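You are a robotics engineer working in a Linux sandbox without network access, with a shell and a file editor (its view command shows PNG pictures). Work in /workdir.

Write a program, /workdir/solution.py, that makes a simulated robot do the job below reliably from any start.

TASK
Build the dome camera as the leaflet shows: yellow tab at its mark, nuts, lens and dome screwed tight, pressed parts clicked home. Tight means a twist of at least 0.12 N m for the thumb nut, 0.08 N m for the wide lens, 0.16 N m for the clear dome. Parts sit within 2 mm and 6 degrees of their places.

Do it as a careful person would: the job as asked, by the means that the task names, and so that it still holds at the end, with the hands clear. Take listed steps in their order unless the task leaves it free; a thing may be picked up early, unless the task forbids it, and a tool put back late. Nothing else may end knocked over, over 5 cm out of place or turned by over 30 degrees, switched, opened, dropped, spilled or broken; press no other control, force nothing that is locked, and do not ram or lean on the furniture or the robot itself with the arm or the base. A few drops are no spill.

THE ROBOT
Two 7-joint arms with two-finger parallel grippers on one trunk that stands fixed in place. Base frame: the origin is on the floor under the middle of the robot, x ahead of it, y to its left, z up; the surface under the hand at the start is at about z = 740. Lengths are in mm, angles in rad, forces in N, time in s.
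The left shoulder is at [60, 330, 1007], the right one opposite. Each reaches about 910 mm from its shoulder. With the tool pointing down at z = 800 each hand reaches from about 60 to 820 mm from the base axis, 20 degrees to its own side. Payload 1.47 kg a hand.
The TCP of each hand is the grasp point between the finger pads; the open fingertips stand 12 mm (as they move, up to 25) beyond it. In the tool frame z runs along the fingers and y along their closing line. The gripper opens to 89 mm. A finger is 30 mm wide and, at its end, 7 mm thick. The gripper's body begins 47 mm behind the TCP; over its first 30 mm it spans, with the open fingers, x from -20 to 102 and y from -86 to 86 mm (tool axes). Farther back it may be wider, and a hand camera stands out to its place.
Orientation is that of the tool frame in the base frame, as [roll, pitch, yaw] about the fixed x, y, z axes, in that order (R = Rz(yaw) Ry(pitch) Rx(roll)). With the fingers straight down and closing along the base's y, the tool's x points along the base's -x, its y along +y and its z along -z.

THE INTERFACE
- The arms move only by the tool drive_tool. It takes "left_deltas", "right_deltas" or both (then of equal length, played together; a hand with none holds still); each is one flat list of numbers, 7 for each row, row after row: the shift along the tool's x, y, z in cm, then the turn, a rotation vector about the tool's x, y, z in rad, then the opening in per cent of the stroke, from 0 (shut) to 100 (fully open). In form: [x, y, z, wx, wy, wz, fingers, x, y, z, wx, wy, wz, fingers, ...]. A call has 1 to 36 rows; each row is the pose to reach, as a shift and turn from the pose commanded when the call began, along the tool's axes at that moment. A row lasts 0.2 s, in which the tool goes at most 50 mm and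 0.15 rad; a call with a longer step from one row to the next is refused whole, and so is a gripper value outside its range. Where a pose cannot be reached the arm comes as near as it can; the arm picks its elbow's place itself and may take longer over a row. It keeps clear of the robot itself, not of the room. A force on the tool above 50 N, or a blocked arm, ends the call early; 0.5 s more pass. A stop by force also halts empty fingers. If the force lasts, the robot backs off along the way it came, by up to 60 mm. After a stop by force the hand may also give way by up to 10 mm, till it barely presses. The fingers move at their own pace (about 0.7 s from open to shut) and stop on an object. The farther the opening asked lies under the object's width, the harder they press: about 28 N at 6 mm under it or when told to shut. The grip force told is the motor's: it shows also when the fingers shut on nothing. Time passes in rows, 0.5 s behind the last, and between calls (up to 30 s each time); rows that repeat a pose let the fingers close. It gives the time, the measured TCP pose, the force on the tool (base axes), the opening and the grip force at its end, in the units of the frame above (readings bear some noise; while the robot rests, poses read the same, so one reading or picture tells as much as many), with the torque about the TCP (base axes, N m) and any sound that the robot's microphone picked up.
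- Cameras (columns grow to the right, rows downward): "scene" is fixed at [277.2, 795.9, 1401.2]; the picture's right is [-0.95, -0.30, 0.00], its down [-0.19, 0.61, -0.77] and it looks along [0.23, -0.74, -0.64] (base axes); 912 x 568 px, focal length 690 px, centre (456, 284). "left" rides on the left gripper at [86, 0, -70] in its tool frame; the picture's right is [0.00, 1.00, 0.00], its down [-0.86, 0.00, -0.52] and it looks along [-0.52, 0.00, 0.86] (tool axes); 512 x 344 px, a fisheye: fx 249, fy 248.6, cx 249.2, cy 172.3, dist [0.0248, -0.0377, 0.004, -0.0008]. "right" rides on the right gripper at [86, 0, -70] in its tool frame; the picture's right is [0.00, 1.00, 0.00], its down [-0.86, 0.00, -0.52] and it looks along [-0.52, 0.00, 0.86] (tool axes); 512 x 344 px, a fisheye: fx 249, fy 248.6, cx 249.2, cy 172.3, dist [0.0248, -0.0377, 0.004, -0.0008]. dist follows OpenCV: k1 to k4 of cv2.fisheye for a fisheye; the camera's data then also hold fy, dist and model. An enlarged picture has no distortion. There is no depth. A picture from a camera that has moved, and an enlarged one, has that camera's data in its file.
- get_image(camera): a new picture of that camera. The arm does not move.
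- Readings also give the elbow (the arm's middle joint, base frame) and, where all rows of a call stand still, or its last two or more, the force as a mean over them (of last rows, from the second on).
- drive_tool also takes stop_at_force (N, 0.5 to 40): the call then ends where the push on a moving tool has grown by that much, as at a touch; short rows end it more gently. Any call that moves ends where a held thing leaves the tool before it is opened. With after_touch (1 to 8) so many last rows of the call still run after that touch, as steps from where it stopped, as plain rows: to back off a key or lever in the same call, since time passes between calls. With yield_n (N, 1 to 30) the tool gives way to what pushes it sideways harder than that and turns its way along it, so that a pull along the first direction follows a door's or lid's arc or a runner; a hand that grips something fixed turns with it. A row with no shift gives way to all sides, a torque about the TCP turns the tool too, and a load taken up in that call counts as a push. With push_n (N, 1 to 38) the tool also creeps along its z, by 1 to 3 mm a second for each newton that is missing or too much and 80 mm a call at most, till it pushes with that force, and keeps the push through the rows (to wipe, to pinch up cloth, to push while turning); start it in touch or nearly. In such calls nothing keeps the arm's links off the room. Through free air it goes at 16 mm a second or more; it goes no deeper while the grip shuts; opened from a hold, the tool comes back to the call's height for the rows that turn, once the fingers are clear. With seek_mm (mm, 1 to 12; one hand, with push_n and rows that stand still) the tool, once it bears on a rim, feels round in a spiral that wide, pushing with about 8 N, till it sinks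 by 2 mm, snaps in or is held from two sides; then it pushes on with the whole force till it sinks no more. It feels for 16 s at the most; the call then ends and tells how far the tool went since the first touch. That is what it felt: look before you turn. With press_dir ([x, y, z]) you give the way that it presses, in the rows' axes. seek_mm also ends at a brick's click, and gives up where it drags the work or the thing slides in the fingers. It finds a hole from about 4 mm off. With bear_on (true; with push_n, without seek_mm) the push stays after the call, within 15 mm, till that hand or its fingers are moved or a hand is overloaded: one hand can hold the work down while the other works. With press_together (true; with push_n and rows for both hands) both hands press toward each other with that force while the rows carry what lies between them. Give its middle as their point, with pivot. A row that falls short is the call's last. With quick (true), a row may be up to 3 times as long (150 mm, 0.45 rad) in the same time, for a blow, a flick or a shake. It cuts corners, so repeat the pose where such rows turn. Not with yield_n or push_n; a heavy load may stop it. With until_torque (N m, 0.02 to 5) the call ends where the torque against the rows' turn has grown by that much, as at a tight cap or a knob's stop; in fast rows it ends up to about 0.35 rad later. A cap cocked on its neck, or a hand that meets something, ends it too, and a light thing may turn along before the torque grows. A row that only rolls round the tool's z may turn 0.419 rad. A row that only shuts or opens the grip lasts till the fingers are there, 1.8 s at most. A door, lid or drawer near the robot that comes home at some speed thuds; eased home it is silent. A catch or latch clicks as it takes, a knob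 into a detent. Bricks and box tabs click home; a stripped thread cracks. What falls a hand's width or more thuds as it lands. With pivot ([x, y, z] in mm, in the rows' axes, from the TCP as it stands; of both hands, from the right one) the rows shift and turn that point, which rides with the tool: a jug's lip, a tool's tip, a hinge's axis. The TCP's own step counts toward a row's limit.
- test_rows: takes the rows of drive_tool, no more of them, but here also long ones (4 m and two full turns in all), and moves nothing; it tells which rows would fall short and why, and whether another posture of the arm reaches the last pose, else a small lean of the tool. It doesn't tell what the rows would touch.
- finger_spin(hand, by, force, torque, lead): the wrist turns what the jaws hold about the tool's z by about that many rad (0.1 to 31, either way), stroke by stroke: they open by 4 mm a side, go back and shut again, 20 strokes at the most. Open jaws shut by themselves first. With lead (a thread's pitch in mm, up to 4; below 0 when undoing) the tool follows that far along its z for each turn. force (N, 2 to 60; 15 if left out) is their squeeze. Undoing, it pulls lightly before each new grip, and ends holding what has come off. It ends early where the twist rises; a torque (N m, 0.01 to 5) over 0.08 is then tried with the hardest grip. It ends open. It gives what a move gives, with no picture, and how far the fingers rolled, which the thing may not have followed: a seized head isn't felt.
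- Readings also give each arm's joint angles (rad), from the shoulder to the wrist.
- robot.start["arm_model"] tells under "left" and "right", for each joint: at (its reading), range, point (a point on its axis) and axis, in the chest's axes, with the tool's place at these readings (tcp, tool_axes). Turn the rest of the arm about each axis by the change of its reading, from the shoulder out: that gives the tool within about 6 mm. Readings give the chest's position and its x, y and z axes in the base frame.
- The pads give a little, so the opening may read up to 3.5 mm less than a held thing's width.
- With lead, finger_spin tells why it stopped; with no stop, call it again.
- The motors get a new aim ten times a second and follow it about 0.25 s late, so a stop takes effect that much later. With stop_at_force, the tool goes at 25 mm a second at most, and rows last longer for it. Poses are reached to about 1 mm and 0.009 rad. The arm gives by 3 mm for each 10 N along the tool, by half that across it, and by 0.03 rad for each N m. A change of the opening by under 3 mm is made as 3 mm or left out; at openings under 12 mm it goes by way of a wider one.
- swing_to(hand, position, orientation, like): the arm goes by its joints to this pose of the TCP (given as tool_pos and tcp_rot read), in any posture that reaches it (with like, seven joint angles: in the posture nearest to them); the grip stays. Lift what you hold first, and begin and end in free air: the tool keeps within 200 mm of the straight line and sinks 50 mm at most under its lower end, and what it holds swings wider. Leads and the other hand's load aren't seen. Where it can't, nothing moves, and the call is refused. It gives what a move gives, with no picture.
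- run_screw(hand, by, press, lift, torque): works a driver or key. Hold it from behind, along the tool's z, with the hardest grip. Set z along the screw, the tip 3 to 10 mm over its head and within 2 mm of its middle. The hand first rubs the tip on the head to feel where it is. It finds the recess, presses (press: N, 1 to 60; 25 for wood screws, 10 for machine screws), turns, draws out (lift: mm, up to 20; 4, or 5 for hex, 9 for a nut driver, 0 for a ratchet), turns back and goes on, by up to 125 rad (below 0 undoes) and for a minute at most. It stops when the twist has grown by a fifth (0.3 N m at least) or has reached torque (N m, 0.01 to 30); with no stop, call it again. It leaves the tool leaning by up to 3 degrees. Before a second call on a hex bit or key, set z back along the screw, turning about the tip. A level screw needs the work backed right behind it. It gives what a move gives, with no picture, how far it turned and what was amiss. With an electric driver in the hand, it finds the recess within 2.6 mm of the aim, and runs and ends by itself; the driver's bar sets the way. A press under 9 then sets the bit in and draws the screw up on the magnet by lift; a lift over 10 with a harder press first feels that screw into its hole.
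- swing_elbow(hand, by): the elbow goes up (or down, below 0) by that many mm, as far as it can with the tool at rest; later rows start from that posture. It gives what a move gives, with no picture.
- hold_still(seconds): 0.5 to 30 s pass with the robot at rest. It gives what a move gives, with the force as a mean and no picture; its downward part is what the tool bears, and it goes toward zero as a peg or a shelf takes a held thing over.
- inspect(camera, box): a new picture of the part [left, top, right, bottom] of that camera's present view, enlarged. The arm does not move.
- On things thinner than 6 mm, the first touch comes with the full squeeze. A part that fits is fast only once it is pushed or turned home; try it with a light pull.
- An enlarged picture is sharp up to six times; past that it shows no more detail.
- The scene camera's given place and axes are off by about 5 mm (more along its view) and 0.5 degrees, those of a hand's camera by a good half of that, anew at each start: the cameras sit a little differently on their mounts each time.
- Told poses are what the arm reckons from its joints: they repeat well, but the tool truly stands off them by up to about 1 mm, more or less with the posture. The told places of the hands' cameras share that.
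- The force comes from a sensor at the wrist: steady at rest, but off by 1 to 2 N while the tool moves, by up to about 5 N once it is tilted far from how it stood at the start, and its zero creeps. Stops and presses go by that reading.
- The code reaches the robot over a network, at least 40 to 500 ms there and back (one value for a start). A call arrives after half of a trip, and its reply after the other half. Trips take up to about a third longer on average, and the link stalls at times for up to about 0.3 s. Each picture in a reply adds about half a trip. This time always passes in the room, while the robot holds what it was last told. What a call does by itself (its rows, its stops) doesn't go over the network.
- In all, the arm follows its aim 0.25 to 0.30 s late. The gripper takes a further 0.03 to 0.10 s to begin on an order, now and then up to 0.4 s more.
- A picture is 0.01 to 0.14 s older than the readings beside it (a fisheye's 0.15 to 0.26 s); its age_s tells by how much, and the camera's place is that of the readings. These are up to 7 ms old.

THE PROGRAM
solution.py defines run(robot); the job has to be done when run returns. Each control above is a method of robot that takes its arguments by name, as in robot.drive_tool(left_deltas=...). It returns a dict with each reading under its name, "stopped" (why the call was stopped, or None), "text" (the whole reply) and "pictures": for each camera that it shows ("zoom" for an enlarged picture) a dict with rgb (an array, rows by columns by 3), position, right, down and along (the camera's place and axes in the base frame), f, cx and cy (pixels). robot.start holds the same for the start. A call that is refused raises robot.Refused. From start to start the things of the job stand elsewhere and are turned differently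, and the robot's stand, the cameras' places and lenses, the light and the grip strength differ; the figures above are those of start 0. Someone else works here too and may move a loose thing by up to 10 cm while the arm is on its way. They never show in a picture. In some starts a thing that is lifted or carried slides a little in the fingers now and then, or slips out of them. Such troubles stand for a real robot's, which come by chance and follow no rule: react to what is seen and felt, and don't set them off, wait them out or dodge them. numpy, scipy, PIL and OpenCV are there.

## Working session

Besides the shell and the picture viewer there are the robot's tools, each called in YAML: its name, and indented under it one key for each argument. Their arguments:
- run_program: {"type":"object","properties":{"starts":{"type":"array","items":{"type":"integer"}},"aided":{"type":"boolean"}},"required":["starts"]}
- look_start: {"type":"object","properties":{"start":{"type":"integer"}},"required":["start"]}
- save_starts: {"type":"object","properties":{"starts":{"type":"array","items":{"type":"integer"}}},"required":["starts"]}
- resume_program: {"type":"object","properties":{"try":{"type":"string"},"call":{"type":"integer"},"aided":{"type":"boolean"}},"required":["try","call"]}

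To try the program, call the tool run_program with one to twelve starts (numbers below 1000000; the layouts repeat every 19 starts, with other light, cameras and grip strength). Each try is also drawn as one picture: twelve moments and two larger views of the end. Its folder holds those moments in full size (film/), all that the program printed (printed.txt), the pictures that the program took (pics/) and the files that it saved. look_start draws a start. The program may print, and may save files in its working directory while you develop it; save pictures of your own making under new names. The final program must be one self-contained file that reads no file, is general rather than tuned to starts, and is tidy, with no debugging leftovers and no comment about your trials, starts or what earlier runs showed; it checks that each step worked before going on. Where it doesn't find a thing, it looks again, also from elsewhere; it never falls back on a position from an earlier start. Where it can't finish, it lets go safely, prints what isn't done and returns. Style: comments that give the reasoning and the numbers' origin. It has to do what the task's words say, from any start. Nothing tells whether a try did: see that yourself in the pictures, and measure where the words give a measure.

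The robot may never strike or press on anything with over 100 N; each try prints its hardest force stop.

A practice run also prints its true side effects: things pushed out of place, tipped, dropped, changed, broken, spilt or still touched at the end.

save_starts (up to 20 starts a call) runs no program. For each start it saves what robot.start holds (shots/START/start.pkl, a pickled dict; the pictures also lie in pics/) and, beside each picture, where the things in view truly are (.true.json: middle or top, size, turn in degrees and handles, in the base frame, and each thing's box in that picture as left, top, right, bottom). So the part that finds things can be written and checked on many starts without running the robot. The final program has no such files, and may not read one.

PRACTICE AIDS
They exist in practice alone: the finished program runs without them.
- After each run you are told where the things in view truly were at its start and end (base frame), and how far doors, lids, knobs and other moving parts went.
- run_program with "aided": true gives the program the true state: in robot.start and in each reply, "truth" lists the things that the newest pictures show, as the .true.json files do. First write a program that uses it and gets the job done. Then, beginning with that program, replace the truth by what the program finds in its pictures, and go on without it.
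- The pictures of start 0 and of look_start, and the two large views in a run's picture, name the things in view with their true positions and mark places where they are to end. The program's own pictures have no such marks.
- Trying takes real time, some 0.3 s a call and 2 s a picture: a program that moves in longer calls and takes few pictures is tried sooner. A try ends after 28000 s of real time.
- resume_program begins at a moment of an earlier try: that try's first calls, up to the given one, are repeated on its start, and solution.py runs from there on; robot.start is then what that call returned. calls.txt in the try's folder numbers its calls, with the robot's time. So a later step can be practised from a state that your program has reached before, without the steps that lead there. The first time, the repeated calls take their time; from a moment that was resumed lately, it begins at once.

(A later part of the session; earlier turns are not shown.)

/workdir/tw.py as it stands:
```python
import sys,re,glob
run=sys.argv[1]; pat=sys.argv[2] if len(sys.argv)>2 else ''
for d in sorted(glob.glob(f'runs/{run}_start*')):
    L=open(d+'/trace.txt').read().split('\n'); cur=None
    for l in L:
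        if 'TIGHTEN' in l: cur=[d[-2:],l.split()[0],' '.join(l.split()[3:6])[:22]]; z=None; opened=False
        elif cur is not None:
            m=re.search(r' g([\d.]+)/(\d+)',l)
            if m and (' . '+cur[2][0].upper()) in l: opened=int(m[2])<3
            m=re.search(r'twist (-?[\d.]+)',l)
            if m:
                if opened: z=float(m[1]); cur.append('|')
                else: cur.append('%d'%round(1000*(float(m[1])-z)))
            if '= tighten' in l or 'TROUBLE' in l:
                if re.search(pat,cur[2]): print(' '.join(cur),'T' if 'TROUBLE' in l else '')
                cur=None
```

```bash
cd /workdir && for s in 47 48 49 50 51 52 53 54; do echo "== $s"; grep -n "TROUBLE\|END\|REFUSED" runs/038_start$s/trace.txt | cut -c1-150; done; python3 tw.py 038 | cut -c1-260
```

```text
== 47
452: 306  575.3   TROUBLE do the thumb nut does not get tight
489: 331  625.1   TROUBLE do the left hand was stopped on its way: stopped in row 8 (left hand): the held thing left the tool; the commanded pose is n
997: 690 1329.2   TROUBLE do the thumb nut does not get tight
1017: 701 1352.6       TROUBLE close_on the fingers do not get round the part
1073: 757 1476.8       TROUBLE close_on the fingers do not get round the part
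1122: 806 1583.1       TROUBLE close_on the fingers do not get round the part
1627:1142 2191.3     TROUBLE find_part the light seal is not where it was
1675:1196 2316.2    . REFUSED swing_to a move was refused: it found no way there; nothing moved
1788:1272 2442.1     TROUBLE find_work the base with its housing is not where it was
1860:1340 2565.5  END real 7867 cpu 225
== 48
951: 651 1245.2   TROUBLE do the thumb nut does not get tight
1414: 954 1788.5    . REFUSED swing_to a move was refused: it found no way there; nothing moved
1429: 965 1806.2    TROUBLE find_load the light seal has slid in the fingers
1447: 977 1825.8   . REFUSED swing_to a move was refused: it found no way there; nothing moved
1491:1028 1932.4    . REFUSED swing_to a move was refused: it found no way there; nothing moved
1496:1033 1936.9    . REFUSED swing_to a move was refused: it found no way there; nothing moved
1498:1034 1938.1    TROUBLE pick the right hand does not reach its place
1545:1087 2038.5    . REFUSED swing_to a move was refused: it found no way there; nothing moved
1550:1092 2043.6    . REFUSED swing_to a move was refused: it found no way there; nothing moved
1552:1093 2045.2    TROUBLE pick the right hand does not reach its place
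1806:1285 2392.8  END real 7102 cpu 160
== 49
85:  79  166.5     TROUBLE close_on the fingers do not get round the part
201: 171  363.8    TROUBLE find_load the board has slid in the fingers
265: 232  505.5    TROUBLE find_load the board has slid in the fingers
663: 506 1030.4   TROUBLE do the thumb nut does not get tight
997: 718 1435.7   TROUBLE do the thumb nut does not get tight
1607:1120 2200.4    TROUBLE pick the right hand does not reach its place
1927:1356 2657.3  END real 8044 cpu 224
== 50
109:  94  188.1     TROUBLE close_on the fingers do not get round the part
220: 183  372.9     TROUBLE pick the left hand does not reach its place
1351: 960 1877.1   TROUBLE do the right hand was stopped on its way: stopped in row 8 (right hand): the held thing left the tool; the commanded pose i
1631:1167 2277.4  END real 6240 cpu 208
== 51
1162: 807 1512.9    TROUBLE pick the right hand does not reach its place
1167: 811 1515.7   . REFUSED swing_to a move was refused: it found no way there; nothing moved
1217: 867 1628.6    TROUBLE pick the right hand does not reach its place
1264: 920 1728.0    . REFUSED swing_to a move was refused: it found no way there; nothing moved
1269: 925 1732.8    . REFUSED swing_to a move was refused: it found no way there; nothing moved
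1271: 926 1734.2    TROUBLE pick the right hand does not reach its place
1528:1120 2094.5  END real 5830 cpu 173
== 52
1388: 931 1851.0     TROUBLE find_work the base with its housing is not where it was
1618:1109 2197.2  END real 6645 cpu 154
== 53
489: 359  826.4     TROUBLE hold_down the right hand does not reach its place
839: 612 1388.3       TROUBLE close_on the fingers do not get round the part
1584:1120 2466.5  END real 6651 cpu 186
== 54
413: 304  477.4   TROUBLE do the board does not go in
748: 554  892.0    TROUBLE close_on the fingers do not get round the part
796: 607  992.0    TROUBLE find_fitted the thumb nut is not in its place
902: 683 1138.3     TROUBLE hold_down the holding hand finds no hold
1001: 772 1303.5     TROUBLE hold_down the holding hand finds no hold
1107: 861 1469.8    TROUBLE close_on the fingers do not get round the part
1177: 927 1595.4    TROUBLE close_on the fingers do not get round the part
1248: 994 1727.7    TROUBLE close_on the fingers do not get round the part
1301:1048 1837.5     TROUBLE find_work the base with its board is not where it was
1631:1321 2269.8   TROUBLE do the thumb nut does not go in
1713:1391 2415.8   TROUBLE do the thumb nut does not go in
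1851:1496 2623.1   TROUBLE do the radio card does not go in
1867:1504 2640.8  END real 5279 cpu 369
47 193 right thumb nut@[ | -8 6 | 1 -12 | 9 8 | 19 13 5 | 26 24 23 | -10 8 | 8 21 | -19 0 | 5 2 | 15 12 | 16 1 | 16 25 | 19 13 26 | 3 -4 | 10 -9 | 15 22 | 7 -5 | -4 5 | 1 -7 | 3 8 | 9 10 | 9 16 | 20 13 20 | 14 2 
47 453 left thumb nut@[-29.55 | -1 -5 | 21 5 8 | 0 -16 | 2 29 | 39 66 49 | 43 8 37 | 43 139 156 | -17 174 
47 578 right thumb nut@[ | -18 -22 | 1 -21 | -14 -14 | -13 -2 | -17 -8 | 0 15 | -23 -4 | 11 -2 | 8 13 | 23 1 28 | 15 -4 | 5 13 | 6 2 | -24 -18 | -21 -19 | 2 16 | 25 11 38 | 9 11 | 1 8 | 12 6 | -8 -27 | -11 -5 | -21 -17 | 10 21 
47 1022 right wide lens@[ | 0 -16 | 10 22 | 11 11 | -5 13 | 17 41 41 | -15 33 | 16 44 30 | 25 32 29 | 32 26 34 | 14 15 | 14 24 15 | 3 22 | 21 17 28 | -26 11 | 17 34 28 | -3 30 | 26 33 24 | 13 26 | 94 88 124 135 
48 219 left thumb nut@[ | -31 -14 | -2 -15 | 2 6 | 35 35 38 | -13 21 | 5 36 | 41 180 
48 348 left thumb nut@[-29.55 | -27 -27 | -7 -9 | -19 15 | 5 14 | -16 -11 | 14 5 | 36 116 148 | -8 97 | -17 98 | -15 123 | -6 92 | -21 160 | -16 119 | -23 87 | -19 122 | -28 101 | -31 108 | 14 176 
48 518 left thumb nut@[ | -16 -23 | -28 -8 | 34 1 20 | -9 9 | -10 11 | -20 17 | 26 -27 10 | 72 15 -18 | 76 33 -7 | 110 49 -9 | 56 8 -16 | 60 6 -13 | 76 29 -8 | 105 76 -3 7 | 86 52 -13 | 114 6 -6 | 24 -49 9 | 75 44 -2 | 86 52 -20 | 90 75 -8 | 104 77 13 1 | 98 6
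48 913 right wide lens@[ | 67 83 131 
48 1250 right clear dome@[ | 266 
49 390 left thumb nut@[ | 2 -6 | -8 -21 | 16 17 | -14 -10 | -13 -3 | -4 -1 | -14 -4 | 10 3 | 9 18 | -5 5 | -14 -7 | -10 5 | -23 2 | -16 -16 | -17 2 | -7 -1 | 15 37 | 43 44 54 | 14 19 | 46 33 17 | 64 76 66 | 81 90 80 | 93 87 57 66 | 42 71 84 
49 588 left thumb nut@[-29.55 | -12 -13 | -19 -3 | 14 -1 | -15 -19 | -1 20 | 23 13 25 | 39 13 32 | 59 17 5 | 62 -6 2 | 67 20 -16 | 68 -1 -8 | 88 41 -6 | 83 57 -8 | 68 15 -8 | 78 23 -5 | 71 29 -15 | 64 10 -17 | 118 51 -5 | 51 -18 -19 | 117 68 -8 5 | 40 -12 -14 
49 800 left thumb nut@[ | -15 18 | 3 17 | -3 20 | -22 0 | 31 38 43 | 4 31 | 25 152 166 
49 1086 right wide lens@[ | 145 
49 1325 right clear dome@[ | 183 229 283 
50 334 left thumb nut@[ | -7 17 | 1 11 | 6 28 | 3 9 | -3 23 | 29 69 63 | 79 84 131 | 112 179 
50 462 left thumb nut@[-29.55 | -17 13 | 33 49 9 | 11 33 | -9 30 | 1 35 | 4 40 | 23 214 
50 590 left thumb nut@[ | 6 18 | 43 -7 29 | 4 -8 | -6 -10 | -22 34 | 20 50 35 | 10 166 
50 881 right wide lens@[ | 190 
50 1132 right clear dome@[ | 326 
51 223 left thumb nut@[ | 16 7 | -10 -11 | -17 -11 | -20 -15 | -8 12 | 1 27 | 52 193 
51 347 left thumb nut@[-29.55 | -2 0 | -6 14 | -10 -9 | 3 21 | -6 34 | 38 0 -6 | 28 170 
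51 465 left thumb nut@[ | -17 2 | -16 2 | -18 7 | -25 3 | -16 5 | 42 46 31 | 43 104 81 | 138 160 
51 763 right wide lens@[ | 95 149 
51 1081 right clear dome@[ | 227 392 
52 221 right thumb nut@[ | -12 -7 | -16 -14 | 35 24 30 | -4 -11 | 32 16 23 | 29 28 29 | 31 45 40 | 15 35 | 25 38 -4 | 42 49 61 | 52 20 48 | 77 80 93 | 63 -23 69 | 83 63 16 | 79 94 81 | 54 105 85 | 22 40 80 | 56 -40 72 | 64 3 -1 | 186 
52 417 left thumb nut@[-29.55 | 13 -13 | -17 18 | 15 26 | 1 16 | 1 48 | -1 31 | 49 68 188 
52 539 left thumb nut@[ | -14 19 | 31 10 20 | 2 27 | -1 25 | 2 39 | 14 38 | 39 178 
52 824 right wide lens@[ | 15 4 12 | -10 10 | 4 1 | 76 108 98 109 110 | 70 132 
52 1074 right clear dome@[ | 259 
53 217 left thumb nut@[ | -14 -11 | -1 -15 | -11 -10 | -13 25 | 21 37 43 | 13 35 | 3 141 | -16 175 
53 346 left thumb nut@[-29.55 | T
53 438 right thumb nut@[-29.5 | -11 -8 | -15 -1 | 13 11 | 22 5 25 | 34 38 31 | 29 33 36 | 46 133 79 | 190 
53 558 left thumb nut@[ | -9 10 | -17 -12 | -7 -13 | -2 24 | -22 13 | -3 37 | 15 188 
53 895 right wide lens@[ | 117 124 126 
53 1083 right clear dome@[ | 356 
54 675 left thumb nut@[ | T
54 764 right thumb nut@[ | T
```

```bash
cd /workdir && cat rd.py | head -40; python3 rd.py 038 | cut -c1-220 | grep -v "^54"
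```

```text
import sys,re,glob
run=sys.argv[1]; pat=sys.argv[2] if len(sys.argv)>2 else ''
for d in sorted(glob.glob(f'runs/{run}_start*')):
    cur=None
    for l in open(d+'/trace.txt'):
        if 'RUN_DOWN' in l: cur=[d.split('start')[1],l.split()[0],l.split()[3][0],l.split()[5][:4],l.split()[-1],'']; t0=float(l.split()[1])
        elif cur:
            if 'until=' in l: cur[-1]+='S' if 'STOP' in l else '.'
            if 'FIT' in l: cur[-1]+="'"
            if 'TIGHTEN' in l or 'TROUBLE' in l:
                if re.search(pat,cur[3]): print(*cur,'%.0fs'%(float(l.split()[1])-t0),'T'*('TROUBLE' in l))
                cur=None
47 179 r nut@ 16.7] ....S'S' 34s 
47 409 l nut@ ] ......S'........S'..S'S' 109s 
47 551 r nut@ ] .S'...S'.S'.S'S' 62s 
47 1014 r lens 53.5] S.SS 20s 
48 181 l nut@ 16.7] ................S'S' 100s 
48 309 l nut@ ] ...........S'....S'S' 100s 
48 479 l nut@ ] ....S'...........S'S' 102s 
48 895 r lens 53.5] .......SS 53s 
48 1232 r dome 37] .......SS 53s 
49 359 l nut@ 16.7] ......S'.....S'S' 78s 
49 547 l nut@ ] ..S'..............S'S' 105s 
49 758 l nut@ ] S'.....S'..........S'S' 107s 
49 1068 r lens 53.5] .......SS 53s 
49 1307 r dome 37] .......SS 55s 
50 296 l nut@ 16.7] ................S'S' 100s 
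50 424 l nut@ ] ................S'S' 101s 
50 552 l nut@ ] ................S'S' 100s 
50 859 r lens 53.5] ..S..S.S.SS 59s 
50 1112 r dome 37] ........SS 56s 
51 179 l nut@ 16.7] S'.S'...............S'S' 106s 
51 306 l nut@ ] ............S'....S'S' 105s 
51 427 l nut@ ] ................S'S' 101s 
51 745 r lens 53.5] .......SS 53s 
51 1061 r dome 37] ........SS 57s 
52 185 r nut@ 16.7] ...............S'S' 101s 
52 372 l nut@ ] ...S'..........S'.S'.S'S' 112s 
52 497 l nut@ ] .......S'.S'.......S'S' 109s 
52 808 r lens 53.5] ......SS 48s 
52 1054 r dome 37] ........SS 59s 
53 179 l nut@ 16.7] ................S'S' 109s 
53 308 l nut@ ] ................S'S' 110s 
53 432 r nut@ ] S'S' 9s 
53 520 l nut@ ] ................S'S' 110s 
53 875 r lens 53.5] ........SS 64s 
53 1063 r dome 37] ........SS 62s 
```

```bash
cd /workdir && cat tr.py; python3 tr.py 038 47 140 215 | cut -c1-190
```

```text
import sys,re
def load(run,s): return open(f'runs/{run}_start{s}/trace.txt').read().split('\n')
def short(l):
    l=re.sub(r'\s+',' ',l).replace('[ ','[').replace(' ]',']').replace('base with its board','deck').replace('base with its housing','shell').replace('out of reach, approached as far as the arm can','OOR').replace('array(','').replace('np.float64','')
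    return l.strip()
if __name__=='__main__':
    run,s=sys.argv[1:3]; L=load(run,s); a=sys.argv[3]
    if a.isdigit():
        b=int(sys.argv[4]); pat=sys.argv[5] if len(sys.argv)>5 else None
        for l in L:
            m=re.match(r' *(\d+) ',l)
            if m and int(a)<=int(m[1])<=b and not re.search(r'LOWER|= lower',l) and not (pat and re.search(pat,l)): print(short(l)[:230])
    else:
        n=int(sys.argv[4]); k=int(sys.argv[5]) if len(sys.argv)>5 else 1
        idx=[i for i,l in enumerate(L) if re.search(a,l)]
        for i in idx[:k]:
            for l in L[max(0,i-n):i+1]: print(short(l)[:250])
            print('--')
140 280.4 . L 1 [507.9 -91.5 793.9] y1.64 l0.00 w-0.82 s-0.07 g40.8/0 [-0.7 0.4 0.1]
141 282.0 . L 4 [507.5 -91.3 826.8] y1.64 l0.00 w-0.81 s-0.06 g40.8/0 [-0.5 0.5 0.]
141 282.0 FIND_FITTED left board@[0 0 15]
142 283.7 . L 5 [505.1 -56.5 827.5] y1.64 l0.00 w-0.85 s-0.06 g40.8/0 [-0.4 0.5 0.2]
143 283.7 FIT deck view 143 [507.9 -91.11 739.93] yaw -176.3 lean 0.001 sup 0.65 n 339 moved [0.92 0.23 0.1] 0.2 true-fit [-0.9 0.11 0.07] yaw 0.3
144 283.7 FIT board view 144 [508.05 -91.26 755.] yaw -176.4 lean 0.005 sup 0.79 n 440 moved [1.07 0.09 0.17] 0.2 true-fit [-0.05 0.26 -0.] yaw 0.4
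144 283.7 = find_fitted [-0.14 0.16 0.07] y-0.0
144 283.7 DO thumb nut@[0. 37.5 16.7] 0
144 283.7 PRESENT right thumb nut@[0. 37.5 16.7]
144 283.7 PICK Plan(0.2 right deck[508. -91. 740.] y-3.08 held[0. 0. 60.95] lean0.00 -> ([510., -100., 740.]), -2.43))
145 290.6 . L 15 [380. 379.6 980.7] y2.85 l0.00 w-0.19 s0.25 g40.8/0 [-0.6 0.5 0.1]
146 291.8 . L 2 [380.3 379.5 987.5] y2.85 l0.00 w-0.19 s0.25 g40.8/0 [-0.5 0.3 -0.1]
147 293.4 . SWING left [0.41 -0.59 -0.47 2.45 -0.27 1.24 -0.19] -> [-0.14 -0.52 -0.01 2.46 -0.01 1.2 -0.45] want [-0.15 -0.51 0. 2.48 -0. 1.18 -0.45] [0.1 0.1 -0.1]
148 294.5 . L 2 [379.4 379.2 980.8] y2.85 l0.00 w-0.44 s0.01 g40.8/0 [-0.6 0.3 0.3]
149 299.3 . R 19 [507.5 -91. 826.3] y-2.81 l0.00 w0.17 s0.01 g39.6/0 [-0.1 -0.1 -0.1]
150 299.3 FIT deck view 150 [509. -89.85 740.46] yaw -176.2 lean 0.001 sup 0.70 n 329 moved [1.1 1.26 0.53] 0.1 true-fit [-2. -1.15 -0.46] yaw 0.2
150 299.3 CLOSE_ON right [509. -89.85 801.41] y18.8 32
151 301.4 . R 2 [509.4 -90.4 826.6] y-2.81 l0.00 w0.17 s0.01 g39.6/0 [0. 0. -0.2]
152 303.5 . R 7 [508.7 -89.5 801.8] y-2.81 l0.01 w0.18 s0.01 g39.6/0 [-0.2 0.1 -0.1] stop_=4
153 304.9 . R 1 [508.7 -89.5 802.] y-2.81 l0.01 w0.18 s0.02 g30.7/27 [-0.2 0.1 0.2]
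154 307.4 . R 9 [510. -100.2 802.1] y-2.17 l0.00 w-0.45 s0.06 g30.7/28 [-0.1 -0.5 0.1]
155 308.6 . R 1 [510. -100.2 802.1] y-2.17 l0.00 w-0.45 s0.06 g40.1/0 [-0.2 0.1 0.]
156 310.1 . R 4 [510.4 -99.9 826.9] y-2.17 l0.00 w-0.45 s0.05 g40.1/0 [-0.2 0.1 -0.4]
157 310.1 FIT deck view 157 [510.06 -100.03 740.73] yaw -139.3 lean 0.002 sup 0.85 n 328 moved [0.06 0.34 0.17] -0.1 true-fit [-1.06 -0.97 -0.73] yaw -1.7
157 310.1 PICK Plan(1.0 right thumb nut[443. 103. 748.] y3.14 held[-8. 0. 27.88] lean0.00 -> ([534.52, -128.45, 762.73]), 2.73))
158 314.4 . R 11 [450.8 103.3 826.3] y3.14 l0.01 w0.85 s0.02 g23.3/0 [-0.1 0.1 -0.1]
159 314.4 FIT thumb nut view 159 [443.81 103.82 748.09] yaw 180.0 lean 0.000 sup 0.98 n 135 moved [0.4 0.56 0.27] -0.0 true-fit [0.19 -0.82 -0.09] yaw -169.0
159 314.4 CLOSE_ON right [451.81 103.82 775.97] y-0.0 15
160 315.9 . R 2 [452.2 103.6 826.1] y-3.14 l0.00 w0.85 s0.02 g23.3/0 [0. 0. -0.1]
161 319.1 . R 12 [452.4 103.8 776.5] y3.14 l0.00 w0.86 s0.02 g23.3/0 [0. 0.2 0.1] stop_=4
162 320.2 . R 1 [452.5 103.9 776.7] y3.14 l0.00 w0.86 s0.02 g15.1/28 [0.1 0.1 0.1]
163 324.4 . R 17 [510. -117.6 825.6] y2.73 l0.00 w0.81 s-0.04 g15.1/28 [-0.2 0.1 -0.4]
164 324.4 FIT thumb nut view 164 [501.96 -114.11 797.21] yaw 156.5 lean 0.013 sup 0.97 n 130 moved [0.05 -0.03 0.18] 0.0 true-fit [0.04 -0.89 -0.21] yaw -168.5
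165 324.4 FIT deck view 165 [510.09 -100.57 740.79] yaw -138.8 lean 0.000 sup 0.74 n 209 moved [0.02 -0.54 0.06] 0.4 true-fit [-1.09 -0.43 -0.79] yaw -2.2
165 324.4 INSERT right thumb nut@[0. 37.5 16.7] [542.74 -132.19 791.21] y-23.1
166 327.0 . R 3 [542.6 -132.3 825.4] y2.74 l0.00 w0.75 s-0.04 g15.1/28 [0. 0. -0.4]
167 329.1 . R 7 [542.5 -132.2 795.9] y2.74 l0.00 w0.74 s-0.05 g15.1/28 [-0.1 0.1 0.] stop_=4
168 331.1 . R 8 [542.7 -132.2 792.9] y2.74 l0.00 w0.74 s-0.05 g15.1/28 [-0.1 0. 0.] stop_=4 STOP row 6: force
169 332.7 . R 5 [542.9 -132.2 792.4] y2.74 l0.00 w0.74 s-0.05 g14.9/28 [-0.1 0.1 -0.1] stop_=6 STOP row 4: force
169 332.7 = insert True
170 335.1 . R 6 [536.8 -136.6 792.5] y1.84 l0.01 w1.57 s-0.12 g14.4/28 [-0.1 0. -0.2] until=0.06
171 336.2 . R 1 [536.5 -136.5 792.6] y1.84 l0.01 w1.57 s-0.12 g23.5/0 [0. 0.3 -0.1]
172 337.7 . R 4 [535.9 -136.6 827.1] y1.84 l0.01 w1.59 s-0.10 g23.5/0 [-0.1 0.3 -0.2]
172 337.7 FIND_FITTED right thumb nut@[0. 37.5 16.7]
173 339.5 . R 5 [526. -95. 826.8] y1.84 l0.00 w1.68 s-0.09 g23.5/0 [0. 0.1 0.]
174 339.5 FIT deck view 174 [510.25 -97.87 741.] yaw -139.1 lean 0.000 sup 0.60 n 252 moved [0.16 2.71 0.21] -0.3 true-fit [-1.25 -1.13 -1.] yaw -0.9
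175 339.5 FIT thumb nut view 175 [534.06 -126.95 761.89] yaw -139.1 lean 0.004 sup 0.83 n 135 moved [-0.71 1.86 4.39] -0.3 true-fit [-1.06 -1.05 0.11] yaw 88.1
175 339.5 = find_fitted [1.05 0.07 4.18] y0.0
175 339.5 PRESENT right thumb nut@[0. 37.5 16.7]
176 343.1 . R 8 [541.4 -132.9 826.9] y2.28 l0.00 w1.18 s-0.07 g23.5/0 [-0.1 0.3 -0.1]
176 343.1 CLOSE_ON right [540.7 -133.01 789.98] y-49.1 15
177 344.3 . R 2 [540.2 -133.6 826.7] y2.28 l0.01 w1.17 s-0.08 g23.5/0 [0. 0.2 0.]
178 346.9 . R 9 [540.6 -132.8 790.1] y2.29 l0.00 w1.16 s-0.08 g23.5/0 [-0.1 0.1 0.1] stop_=4
179 348.0 . R 1 [540.5 -132.9 790.2] y2.29 l0.00 w1.16 s-0.08 g15.1/27 [-0.3 -0.2 0.3]
179 348.0 RUN_DOWN right thumb nut@[0. 37.5 16.7]
180 350.2 . R 6 [543.8 -124.1 789.6] y-2.90 l0.00 w0.17 s0.00 g21.1/0 [-0.1 0.1 -0.1]
181 353.4 . R 9 [530.7 -134.8 789.4] y1.18 l0.01 w2.18 s-0.17 g14.4/28 [0.3 0. 0.4] until=0.06
182 356.1 . R 9 [544.1 -124.5 790.2] y-2.90 l0.01 w0.16 s-0.00 g20.4/0 [0.1 0.1 0.]
183 359.2 . R 9 [530.9 -135.5 789.7] y1.19 l0.01 w2.16 s-0.19 g15.1/28 [-0.5 -2. 2.2] until=0.06
184 362.0 . R 9 [542.6 -123.2 789.2] y-2.90 l0.01 w0.16 s-0.00 g21.1/0 [-0.1 0.1 0.]
185 365.9 . R 9 [532. -133.4 789.] y1.19 l0.01 w2.17 s-0.18 g15.1/28 [-0.7 1.3 0.] until=0.06
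186 368.9 . R 9 [544.1 -124.1 790.4] y-2.90 l0.01 w0.17 s0.01 g21.1/0 [-0.1 0. -0.1]
187 371.6 . R 9 [531.3 -135.3 790.1] y1.18 l0.01 w2.17 s-0.18 g15.1/28 [0.9 1.5 2.2] until=0.06
188 374.1 . R 9 [543. -124.2 789.1] y-2.89 l0.01 w0.14 s-0.01 g21.1/0 [0. 0. -0.1]
189 376.9 . R 9 [538.1 -134.2 788.7] y2.00 l0.01 w1.40 s-0.13 g14.4/28 [0. -0.9 0.3] until=0.06 STOP row 7: torque
190 376.9 FIT deck view 190 [509.92 -97.42 740.24] yaw -138.7 lean 0.000 sup 0.78 n 136 moved [-0.34 0.45 -0.76] 0.4 true-fit [-0.92 -0.58 -0.24] yaw -0.3
191 379.8 . R 7 [543.4 -123.1 789.5] y-2.89 l0.00 w0.15 s-0.00 g20.4/0 [-0.2 0. -0.3]
192 382.0 . R 9 [540.3 -132.4 789.4] y2.27 l0.01 w1.17 s-0.09 g14.9/28 [-0.4 0. 0.3] until=0.06 STOP row 7: torque
193 382.0 FIT deck view 193 [509.92 -96.62 740.18] yaw -138.8 lean 0.000 sup 0.80 n 141 moved [0. 0.8 -0.06] -0.1 true-fit [-0.92 -0.38 -0.18] yaw -0.2
193 382.0 TIGHTEN right thumb nut@[0. 37.5 16.7]
194 384.2 . R 4 [542.2 -129.5 789.] y2.64 l0.00 w0.84 s-0.06 g20.9/0 [-0.1 0. -0.2]
194 384.2 twist -0.000
195 385.6 . R 1 [542.2 -129.5 789.] y2.64 l0.00 w0.84 s-0.06 g15.1/28 [-0.2 0.1 -0.2]
195 385.6 HOLD_DOWN left -0.852
196 391.4 . L 23 [379.5 379.3 980.8] y0.72 l0.52 w-2.47 s0.11 g0.0/19 [-1.1 0.5 0.3]
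197 392.5 . L 2 [379.7 379.4 1004.3] y0.72 l0.52 w-2.45 s0.13 g0.0/19 [-1.1 0.5 0.1]
198 394.3 . SWING left [0.47 -0.99 -0.76 2.65 -0.23 1.01 -2.45] -> [-0.32 -0.69 -0.12 2.63 0.47 1.09 -3.04] want [-0.43 -0.67 -0.02 2.67 0.56 1.06 -3.05] [-0.2 -0.3 -0.6]
199 395.5 . L 2 [379.6 379.3 980.8] y0.72 l0.52 w-3.05 s-0.47 g0.0/19 [-1.1 0.5 0.3]
200 399.0 . L 14 [454.8 -35.3 857.3] y0.71 l0.52 w-1.92 s-0.24 g0.0/19 [-1.1 0.8 0.5]
201 400.8 . L 5 [479.6 -62.6 799.8] y0.72 l0.52 w-1.87 s-0.21 g0.0/19 [-1.1 0.4 0.3]
202 402.2 . L 3 [482.6 -65.6 791.8] y0.72 l0.52 w-1.87 s-0.21 g0.0/19 [-1. 0.7 0.3] stop_=6
203 405.0 . L 10 [482.8 -65. 785.4] y0.71 l0.52 w-1.88 s-0.20 g0.0/18 [-0.9 0.4 0.8] stop_=4 STOP row 10: force
204 406.9 . L 6 [483.7 -65.9 784.2] y0.71 l0.52 w-1.88 s-0.20 g0.0/19 [-5.2 4.6 11.1] push_=12 bear_=True
205 408.7 . R 5 [540.6 -131.9 788.9] y2.29 l0.00 w1.15 s-0.09 g15.1/28 [1.6 -1.5 -0.1]
205 408.7 twist -0.008
206 410.4 . R 5 [537.9 -133.9 788.7] y1.94 l0.00 w1.48 s-0.11 g15.1/28 [3.1 -0.5 -0.1]
206 410.4 twist 0.006
207 412.4 . R 5 [542. -128.6 788.8] y2.64 l0.00 w0.84 s-0.06 g21.1/0 [-0.1 -0.1 -0.3]
207 412.4 twist -0.001
208 413.7 . R 1 [541.4 -129.6 789.] y2.64 l0.00 w0.84 s-0.05 g14.9/28 [-1.2 -2. 0.2]
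209 415.5 . R 5 [539.9 -131.4 788.8] y2.30 l0.00 w1.15 s-0.09 g14.4/28 [-0.6 -1.1 -0.2]
209 415.5 twist 0.000
210 417.2 . R 5 [538. -132.9 788.9] y1.95 l0.00 w1.47 s-0.12 g14.4/28 [2.1 0.1 -0.5]
210 417.2 twist -0.013
211 419.1 . R 5 [542. -128.6 789.7] y2.64 l0.00 w0.85 s-0.05 g20.4/0 [-0.1 0.2 -0.2]
211 419.1 twist 0.011
212 420.3 . R 1 [541.3 -129.6 789.3] y2.64 l0.00 w0.85 s-0.05 g14.4/27 [-1.1 -2.2 0.]
213 422.0 . R 5 [540. -131.6 789.2] y2.28 l0.00 w1.16 s-0.08 g14.4/28 [0.3 -2.2 -0.2]
213 422.0 twist 0.020
214 423.8 . R 5 [538.5 -132.6 789.3] y1.95 l0.00 w1.46 s-0.11 g14.4/27 [2. -1.6 -0.2]
214 423.8 twist 0.019
215 425.7 . R 5 [541.5 -128.2 789.9] y2.64 l0.01 w0.85 s-0.05 g20.4/0 [-0.1 0.1 -0.3]
215 425.7 twist 0.000
```

```bash
cd /workdir && cat tv.py; python3 tr.py 038 48 510 575 | cut -c1-170
```

```text
import sys,json,math
run,s,a,b=sys.argv[1],sys.argv[2],int(sys.argv[3]),int(sys.argv[4]); names=sys.argv[5:]
for l in open(f'runs/{run}_start{s}/views.jsonl'):
    v=json.loads(l)
    if a<=v['n']<=b:
        base=[t for t in v['truth'] if t['name']=='camera base']
        o=[]
        for t in v['truth']:
            if any(n in t['name'] for n in names) and 'centre' in t and (not base or math.dist(t['centre'][:2],base[0]['centre'][:2])<70):
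                o.append('%s %s z%s y%d%s'%(t['name'].split()[-1],[round(x) for x in t['centre'][:2]],t['foot_top_z'],t['yaw'],' tilt%s'%t['tilt'] if t.get('tilt') else ''))
        print(v['n'],' | '.join(o))
510 1009.4 . L 9 [595. 53.3 788.9] y2.83 l0.01 w0.24 s0.07 g15.1/28 [-3.8 -0.1 2.9] until=0.06
511 1012.1 . L 9 [585.7 64.3 788.6] y-1.26 l0.00 w2.20 s-0.15 g21.2/0 [-1.1 0. 0.3]
512 1014.8 . L 9 [596.7 53.1 787.9] y2.83 l0.01 w0.24 s0.08 g14.4/28 [-1.1 1.8 0.9] until=0.06
513 1017.4 . L 9 [584.7 62.6 788.8] y-1.26 l0.00 w2.20 s-0.15 g20.5/0 [-1.1 0. 0.3]
514 1020.1 . L 9 [595.1 56.6 788.9] y-2.92 l0.00 w0.71 s0.02 g14.4/28 [-0.8 0.4 0.3] until=0.06 STOP row 8: torque
515 1020.1 FIT deck view 515 [560.39 28.83 740.11] yaw 80.2 lean 0.000 sup 0.50 n 377 moved [-0.96 0.14 0.2] -2.9 true-fit [-1.39 0.17 -0.11] yaw 1.8
516 1023.2 . L 8 [585.8 63. 789.] y-1.31 l0.00 w2.16 s-0.14 g20.5/0 [-1.2 0. 0.3]
517 1024.7 . L 9 [585.4 61.7 789.] y-1.37 l0.00 w2.10 s-0.14 g14.4/28 [-2. -1.2 1.1] until=0.06 STOP row 4: torque
518 1024.7 FIT deck view 518 [559.89 29.19 740.17] yaw 85.3 lean 0.000 sup 0.56 n 349 moved [-0.5 0.36 0.06] 5.1 true-fit [0.11 -1.19 -0.17] yaw -2.3
518 1024.7 TIGHTEN left thumb nut@[29.55 -23.1 16.7]
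519 1027.2 . L 5 [590. 65.9 789.4] y-1.97 l0.01 w1.56 s-0.08 g21.6/0 [-1.1 0. 0.2]
519 1027.2 twist 0.010
520 1028.3 . L 1 [590. 66. 789.4] y-1.97 l0.01 w1.56 s-0.08 g14.8/28 [-1.2 0.4 0.3]
520 1028.3 HOLD_DOWN right 0.825
521 1033.0 . R 20 [378.4 -380.2 980.2] y-0.74 l0.52 w-2.56 s-0.01 g0.0/22 [-0.1 0.9 -0.4]
522 1034.1 . R 2 [378.5 -380.2 996.2] y-0.75 l0.52 w-2.54 s0.01 g0.0/22 [-0.2 1.2 -0.2]
523 1035.8 . SWING right [0.35 -0.92 -0.69 2.68 -0.11 0.96 -2.54] -> [-0.35 -0.7 -0.1 2.65 0.5 1.07 -3.05] want [-0.44 -0.68 -0.02 2.69 0.57 1.05 -3.05] [0.3 0.6 0.1]
524 1036.8 . R 2 [377.7 -380.8 980.3] y-0.74 l0.52 w-3.04 s-0.48 g0.0/23 [0.1 0.8 -0.1]
525 1039.8 . R 11 [504.1 -30.2 855.7] y-0.83 l0.52 w-2.11 s-0.39 g0.0/23 [-0.1 0.7 -0.4]
526 1041.4 . R 5 [504. -30.5 856.5] y-0.74 l0.52 w-2.30 s-0.50 g0.0/23 [0. 1.1 -0.1]
527 1043.2 . R 5 [529.5 -4.6 799.1] y-0.74 l0.52 w-2.29 s-0.49 g0.0/22 [-0.2 0.7 0.1]
528 1044.5 . R 3 [531.7 -1.4 792.5] y-0.74 l0.52 w-2.28 s-0.49 g0.0/23 [0.1 0.8 0.2] stop_=6
529 1047.2 . R 10 [532. -1.9 784.2] y-0.75 l0.53 w-2.28 s-0.50 g0.0/23 [-0.2 -0.6 3.5] stop_=4
530 1049.0 . R 6 [532.1 -1.8 783.9] y-0.75 l0.53 w-2.28 s-0.50 g0.0/23 [-4.4 -3.5 10.8] push_=12 bear_=True
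531 1050.7 . L 5 [593.4 64.2 789.6] y-2.32 l0.01 w1.25 s-0.03 g14.8/28 [0.7 1.1 0.2]
531 1050.7 twist -0.006
532 1052.4 . L 5 [595.3 61.1 789.3] y-2.67 l0.01 w0.93 s-0.01 g14.4/28 [-0.9 1.3 0.3]
532 1052.4 twist -0.013
533 1054.2 . L 5 [587.8 65.5 789.4] y-1.97 l0.00 w1.56 s-0.08 g20.5/0 [-1.2 0.1 0.3]
533 1054.2 twist 0.021
534 1055.3 . L 1 [588.2 65.5 789.7] y-1.97 l0.00 w1.56 s-0.08 g14.4/28 [0.9 0. 0.2]
535 1057.0 . L 5 [591. 63.9 789.8] y-2.32 l0.00 w1.24 s-0.05 g14.4/28 [0.2 0.8 2.7]
535 1057.0 twist -0.007
536 1058.7 . L 5 [593. 61.5 789.6] y-2.67 l0.00 w0.93 s-0.01 g14.4/28 [-0.6 1.3 2.8]
536 1058.7 twist 0.013
537 1060.5 . L 5 [589. 64.2 788.4] y-1.97 l0.00 w1.55 s-0.08 g21.6/0 [-1. 0.1 0.4]
537 1060.5 twist 0.008
538 1061.6 . L 1 [588.5 64.5 788.3] y-1.97 l0.00 w1.55 s-0.08 g14.8/28 [-2.4 1.1 0.3]
539 1063.3 . L 5 [591.2 63.2 788.3] y-2.31 l0.00 w1.25 s-0.05 g14.8/28 [-3.1 0.4 0.2]
539 1063.3 twist 0.042
540 1065.0 . L 5 [592.7 61.6 788.3] y-2.59 l0.01 w1.00 s-0.02 g14.8/28 [-1.8 1.4 0.2]
540 1065.0 twist 0.009
541 1066.7 . L 5 [593.4 60.8 788.2] y-2.66 l0.01 w0.94 s-0.01 g14.4/28 [-2.1 2.4 0.2]
541 1066.7 twist 0.028
542 1068.5 . L 5 [588.8 64.8 789.4] y-1.97 l0.01 w1.55 s-0.08 g20.5/0 [-1.4 0.2 0.2]
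542 1068.5 twist 0.012
543 1069.6 . L 1 [588.8 64.7 789.8] y-1.97 l0.01 w1.56 s-0.08 g14.8/28 [0.3 0.1 0.2]
544 1071.3 . L 5 [591.1 63.4 789.8] y-2.32 l0.01 w1.24 s-0.05 g14.8/28 [-0.8 1.3 0.1]
544 1071.3 twist 0.003
545 1073.0 . L 5 [592.8 61.2 789.9] y-2.67 l0.00 w0.93 s-0.02 g14.8/28 [-2.1 2.9 0.5]
545 1073.0 twist 0.021
546 1074.8 . L 5 [589. 64.8 788.8] y-1.97 l0.00 w1.55 s-0.08 g20.9/0 [-1. 0.1 0.4]
546 1074.8 twist 0.008
547 1075.9 . L 1 [588.9 64.7 789.] y-1.97 l0.00 w1.55 s-0.08 g15.1/27 [-0.3 0.2 0.3]
548 1077.6 . L 5 [591.4 63.3 789.1] y-2.32 l0.00 w1.24 s-0.05 g15.1/28 [-1.3 1.5 0.3]
548 1077.6 twist -0.002
549 1079.2 . L 5 [593.2 61.1 788.9] y-2.67 l0.01 w0.93 s-0.01 g15.1/28 [-3.1 3.2 0.4]
549 1079.2 twist 0.019
550 1081.1 . L 5 [589.3 64. 788.8] y-1.96 l0.00 w1.56 s-0.08 g21.2/0 [-1.1 0.2 0.2]
550 1081.1 twist 0.019
551 1082.2 . L 1 [589.3 64.1 788.7] y-1.96 l0.00 w1.56 s-0.08 g15.1/28 [-0.1 0.1 0.1]
552 1083.9 . L 5 [591.4 62.7 788.9] y-2.31 l0.00 w1.25 s-0.05 g15.1/28 [-3. 0.2 0.2]
552 1083.9 twist -0.001
553 1085.6 . L 5 [592.8 61. 788.9] y-2.66 l0.00 w0.94 s-0.01 g15.1/28 [-3.4 1.5 0.4]
553 1085.6 twist 0.036
554 1087.5 . L 5 [589.5 63.7 789.4] y-1.97 l0.01 w1.55 s-0.09 g21.2/0 [-1. 0.1 0.3]
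554 1087.5 twist 0.017
555 1088.5 . L 1 [589.4 63.8 789.2] y-1.97 l0.01 w1.56 s-0.08 g15.1/28 [-0.5 0.1 0.3]
556 1090.2 . L 5 [591.4 62.8 789.3] y-2.32 l0.00 w1.24 s-0.05 g15.1/28 [-1.5 2.3 0.3]
556 1090.2 twist 0.043
557 1091.9 . L 5 [591.9 60.6 789.1] y-2.61 l0.00 w0.98 s-0.02 g14.8/28 [-3.5 2.5 0.6]
557 1091.9 twist -0.010
558 1093.6 . L 5 [592.4 60.3 789.] y-2.67 l0.01 w0.92 s-0.01 g14.4/28 [-3.3 2.1 0.3]
558 1093.6 twist 0.027
559 1095.5 . L 5 [589.5 64.5 789.3] y-1.96 l0.01 w1.56 s-0.08 g20.5/0 [-0.9 0.1 0.2]
559 1095.5 twist 0.007
560 1096.6 . L 1 [589.7 64.6 789.3] y-1.96 l0.01 w1.56 s-0.08 g14.4/28 [0.5 0. 0.1]
561 1098.3 . L 5 [591.2 62.3 789.3] y-2.31 l0.00 w1.25 s-0.05 g15.1/28 [-3.4 0. 0.8]
561 1098.3 twist 0.079
562 1100.0 . L 5 [592.8 62.2 789.4] y-2.50 l0.01 w1.07 s-0.03 g15.1/28 [-2.2 1.3 0.2]
562 1100.0 twist 0.022
563 1101.7 . L 5 [593.1 60.6 789.1] y-2.66 l0.01 w0.93 s-0.02 g14.4/28 [-2.9 2.3 0.4]
563 1101.7 twist -0.011
564 1103.5 . L 5 [589.3 64.6 789.6] y-1.97 l0.00 w1.56 s-0.08 g20.5/0 [-0.8 0. 0.2]
564 1103.5 twist 0.016
565 1104.6 . L 1 [589.8 64.6 789.7] y-1.97 l0.01 w1.56 s-0.08 g14.4/27 [1.3 -0.3 0.2]
566 1106.3 . L 5 [591. 62.5 789.7] y-2.32 l0.01 w1.25 s-0.04 g15.1/28 [-3.5 0.4 1.1]
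566 1106.3 twist 0.092
567 1108.0 . L 5 [592.5 62.1 789.9] y-2.50 l0.00 w1.08 s-0.03 g15.1/28 [-2.9 1.9 0.4]
567 1108.0 twist 0.049
568 1109.6 . L 5 [592.6 61. 789.9] y-2.67 l0.01 w0.93 s-0.01 g14.4/28 [-3.7 1.8 1.]
568 1109.6 twist 0.009
569 1111.5 . L 5 [590.4 63.9 788.9] y-1.97 l0.01 w1.56 s-0.08 g20.5/0 [-0.7 -0.1 0.3]
569 1111.5 twist 0.015
570 1112.6 . L 1 [590. 63.9 788.8] y-1.97 l0.01 w1.56 s-0.08 g14.4/28 [-0.2 0. 0.3]
571 1114.3 . L 5 [591.4 62.2 789.] y-2.31 l0.00 w1.25 s-0.05 g15.1/28 [-3.1 1.3 0.9]
571 1114.3 twist 0.125
572 1116.0 . L 5 [592.3 62. 788.9] y-2.42 l0.00 w1.15 s-0.04 g15.1/27 [-2.4 1.7 0.4]
572 1116.0 twist 0.064
573 1117.6 . L 5 [593.1 60.6 788.7] y-2.67 l0.00 w0.93 s-0.01 g14.4/28 [-2.2 2.3 0.4]
573 1117.6 twist 0.006
574 1119.5 . L 5 [589.6 64.3 788.9] y-1.96 l0.01 w1.56 s-0.08 g20.5/0 [-0.8 0. 0.4]
574 1119.5 twist 0.016
575 1120.6 . L 1 [589.9 64.3 789.1] y-1.96 l0.01 w1.56 s-0.08 g14.4/28 [0.8 0. 0.2]
```

```bash
cd /workdir && python3 tv.py 038 48 470 700 base nut board | cut -c1-330 | head -20; python3 tr.py 038 48 576 655 "g2[01]\.[0-9]/0" | cut -c1-110 | awk 'NR%1==0' | head -70
```

```text
473 base [561, 29] z[740.0, 765.0] y84 | board [561, 28] z[755.0, 785.0] y84 | nut [582, -3] z[757.0, 769.0] y98 | nut [523, 32] z[757.0, 769.0] y-31 | nut [587, 56] z[762.0, 774.0] y115
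474 base [561, 29] z[740.0, 765.0] y84 | board [561, 28] z[755.0, 785.0] y84 | nut [582, -3] z[757.0, 769.0] y98 | nut [523, 32] z[757.0, 769.0] y-31 | nut [587, 56] z[762.0, 774.0] y115
490 base [561, 29] z[740.0, 765.0] y84 | board [560, 29] z[755.0, 785.0] y84 | nut [581, -3] z[757.0, 769.0] y97 | nut [523, 33] z[757.0, 769.0] y-31 | nut [587, 56] z[760.0, 772.0] y-141
515 base [559, 29] z[740.0, 765.0] y82 | board [559, 30] z[755.0, 785.0] y82 | nut [578, -4] z[757.0, 769.0] y103 | nut [522, 35] z[757.0, 769.0] y-27 | nut [587, 55] z[757.0, 769.0] y173
518 base [560, 28] z[740.0, 765.0] y83 | board [560, 28] z[755.0, 785.0] y83 | nut [579, -5] z[757.0, 769.0] y104 | nut [522, 33] z[757.0, 769.0] y-26 | nut [587, 54] z[757.0, 769.0] y169
663 base [561, 31] z[740.0, 765.0] y84 | board [561, 32] z[755.0, 785.0] y84 | nut [581, -1] z[757.0, 769.0] y106 | nut [523, 35] z[757.0, 769.0] y-25 | nut [588, 58] z[757.0, 769.0] y-89
677 base [561, 31] z[740.0, 765.0] y84 | board [561, 32] z[755.0, 785.0] y84 | nut [581, -1] z[757.0, 769.0] y106 | nut [523, 35] z[757.0, 769.0] y-25 | nut [588, 58] z[757.0, 769.0] y-89
692 base [561, 31] z[740.0, 765.0] y84 | board [561, 32] z[755.0, 785.0] y84 | nut [581, -1] z[757.0, 769.0] y106 | nut [523, 35] z[757.0, 769.0] y-25 | nut [588, 58] z[757.0, 769.0] y-89
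697 base [561, 31] z[740.0, 765.0] y84 | board [561, 32] z[755.0, 785.0] y84 | nut [581, -1] z[757.0, 769.0] y106 | nut [523, 35] z[757.0, 769.0] y-25 | nut [588, 58] z[757.0, 769.0] y-89
698 base [561, 31] z[740.0, 765.0] y84 | board [561, 32] z[755.0, 785.0] y84 | nut [581, -1] z[757.0, 769.0] y106 | nut [523, 35] z[757.0, 769.0] y-25 | nut [588, 58] z[757.0, 769.0] y-89
576 1122.2 . L 5 [591.1 62. 789.] y-2.31 l0.01 w1.26 s-0.04 g15.1/28 [-1.8 0.5 0.1]
576 1122.2 twist 0.072
577 1123.9 . L 5 [592.2 61.1 789.] y-2.54 l0.00 w1.05 s-0.02 g15.1/28 [-2.4 2. 0.4]
577 1123.9 twist 0.024
578 1125.6 . L 5 [592.4 60.5 789.] y-2.66 l0.00 w0.93 s-0.02 g14.4/28 [-4.3 2. 0.8]
578 1125.6 twist 0.000
579 1127.9 twist 0.018
580 1129.1 . L 1 [590.3 64.3 789.6] y-1.97 l0.00 w1.56 s-0.08 g14.4/28 [0.4 -0.2 0.5]
581 1130.8 . L 5 [591.4 62.2 789.6] y-2.32 l0.00 w1.25 s-0.04 g15.1/28 [-1.9 1.3 0.3]
581 1130.8 twist 0.078
582 1132.5 . L 5 [592.4 61.1 789.7] y-2.54 l0.01 w1.05 s-0.02 g15.1/28 [-4. 2.4 0.8]
582 1132.5 twist 0.024
583 1134.2 . L 5 [592.7 60.5 789.4] y-2.67 l0.01 w0.94 s-0.01 g14.4/28 [-2.5 2.1 0.2]
583 1134.2 twist 0.005
584 1136.0 twist 0.016
585 1137.1 . L 1 [590.1 64.5 789.4] y-1.97 l0.01 w1.55 s-0.09 g14.4/28 [1.7 -0.5 0.9]
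586 1138.8 . L 5 [591.4 62.2 789.3] y-2.31 l0.00 w1.24 s-0.05 g15.1/28 [-1.5 0.7 0.5]
586 1138.8 twist 0.092
587 1140.5 . L 5 [592.1 61.5 789.5] y-2.50 l0.00 w1.08 s-0.03 g15.1/28 [-2.4 2. 0.2]
587 1140.5 twist 0.045
588 1142.1 . L 5 [592.9 60.5 789.2] y-2.67 l0.01 w0.93 s-0.02 g14.4/28 [-2.9 2.2 0.1]
588 1142.1 twist 0.008
589 1144.0 twist 0.009
590 1145.1 . L 1 [590.1 64. 789.] y-1.97 l0.01 w1.55 s-0.09 g14.4/28 [1. -0.3 0.3]
591 1146.8 . L 5 [591.1 62.1 789.] y-2.32 l0.00 w1.24 s-0.05 g15.1/28 [-3.3 1.1 1.2]
591 1146.8 twist 0.114
592 1148.5 . L 5 [591.8 61.7 789.] y-2.43 l0.01 w1.13 s-0.04 g15.1/28 [-2.5 1.9 0.1]
592 1148.5 twist 0.085
593 1150.1 . L 5 [592.7 60.8 789.2] y-2.62 l0.01 w0.97 s-0.02 g14.8/28 [-2.5 2.2 0.]
593 1150.1 twist 0.006
594 1151.8 . L 5 [592.8 60.3 789.1] y-2.67 l0.01 w0.93 s-0.02 g14.4/28 [-2.8 2.1 0.2]
594 1151.8 twist 0.016
595 1153.7 twist 0.005
596 1154.8 . L 1 [590.2 64.1 789.4] y-1.97 l0.01 w1.55 s-0.08 g14.4/28 [1.6 -0.6 1.1]
597 1156.4 . L 5 [591.7 62.6 789.3] y-2.31 l0.01 w1.25 s-0.05 g15.1/28 [1.1 1.2 0.]
597 1156.4 twist 0.091
598 1158.1 . L 5 [591.5 61.3 789.2] y-2.48 l0.01 w1.09 s-0.04 g15.1/28 [-3. 2.1 0.9]
598 1158.1 twist 0.057
599 1159.8 . L 5 [592.6 60.6 789.5] y-2.67 l0.00 w0.93 s-0.01 g14.4/28 [-1.7 2.1 0.1]
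599 1159.8 twist -0.008
600 1161.7 twist 0.005
601 1162.7 . L 1 [590.1 64.3 788.9] y-1.97 l0.01 w1.55 s-0.09 g14.4/28 [-0.1 -0.9 0.]
602 1164.4 . L 5 [591.3 62.4 789.] y-2.31 l0.00 w1.24 s-0.05 g15.1/28 [0.1 0. 0.]
602 1164.4 twist 0.119
603 1166.1 . L 5 [591.6 62. 789.] y-2.42 l0.01 w1.15 s-0.04 g15.1/28 [-0.7 -0.4 0.1]
603 1166.1 twist 0.011
604 1167.7 . L 5 [593.4 61.3 789.2] y-2.66 l0.01 w0.93 s-0.01 g14.4/28 [-1.3 1.6 -0.1]
604 1167.7 twist -0.001
605 1169.6 twist 0.015
606 1170.7 . L 1 [589.2 63.9 789.1] y-1.97 l0.01 w1.55 s-0.08 g14.4/28 [0.9 -0.4 0.1]
607 1173.2 . L 5 [590.2 62.4 788.9] y-2.32 l0.01 w1.24 s-0.05 g15.1/28 [-2.7 -1.2 0.2]
607 1173.2 twist 0.039
608 1175.0 . L 5 [593.2 62.1 789.] y-2.62 l0.01 w0.97 s-0.02 g14.8/28 [-3.1 1.2 0.1]
608 1175.0 twist -0.034
609 1176.7 . L 5 [593.4 61.7 789.] y-2.66 l0.00 w0.93 s-0.02 g14.4/28 [-0.8 2.5 0.]
609 1176.7 twist 0.024
610 1178.5 twist 0.007
611 1180.4 . L 1 [589.2 64. 789.] y-1.97 l0.00 w1.55 s-0.08 g14.4/28 [2. 0.4 0.1]
612 1182.1 . L 5 [589.8 62. 789.1] y-2.32 l0.00 w1.24 s-0.04 g15.1/28 [-3. 1.4 0.5]
612 1182.1 twist 0.082
613 1183.8 . L 5 [591. 61.6 789.] y-2.50 l0.00 w1.07 s-0.03 g15.1/28 [-1.9 2.1 0.1]
613 1183.8 twist 0.051
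614 1185.5 . L 5 [591.2 60.5 789.] y-2.67 l0.00 w0.92 s-0.02 g14.4/27 [-4.4 3.1 0.8]
614 1185.5 twist 0.005
615 1187.8 twist 0.016
616 1188.8 . L 1 [589.7 64.2 789.2] y-1.96 l0.01 w1.55 s-0.09 g14.4/28 [0. 0.1 0.2]
617 1190.5 . L 5 [591.1 62.4 788.9] y-2.31 l0.00 w1.25 s-0.05 g15.1/28 [-3.3 0.5 0.6]
617 1190.5 twist 0.102
618 1192.3 . L 5 [592.5 61.9 789.] y-2.47 l0.00 w1.10 s-0.04 g15.1/28 [-2.7 1.9 0.4]
618 1192.3 twist 0.068
```

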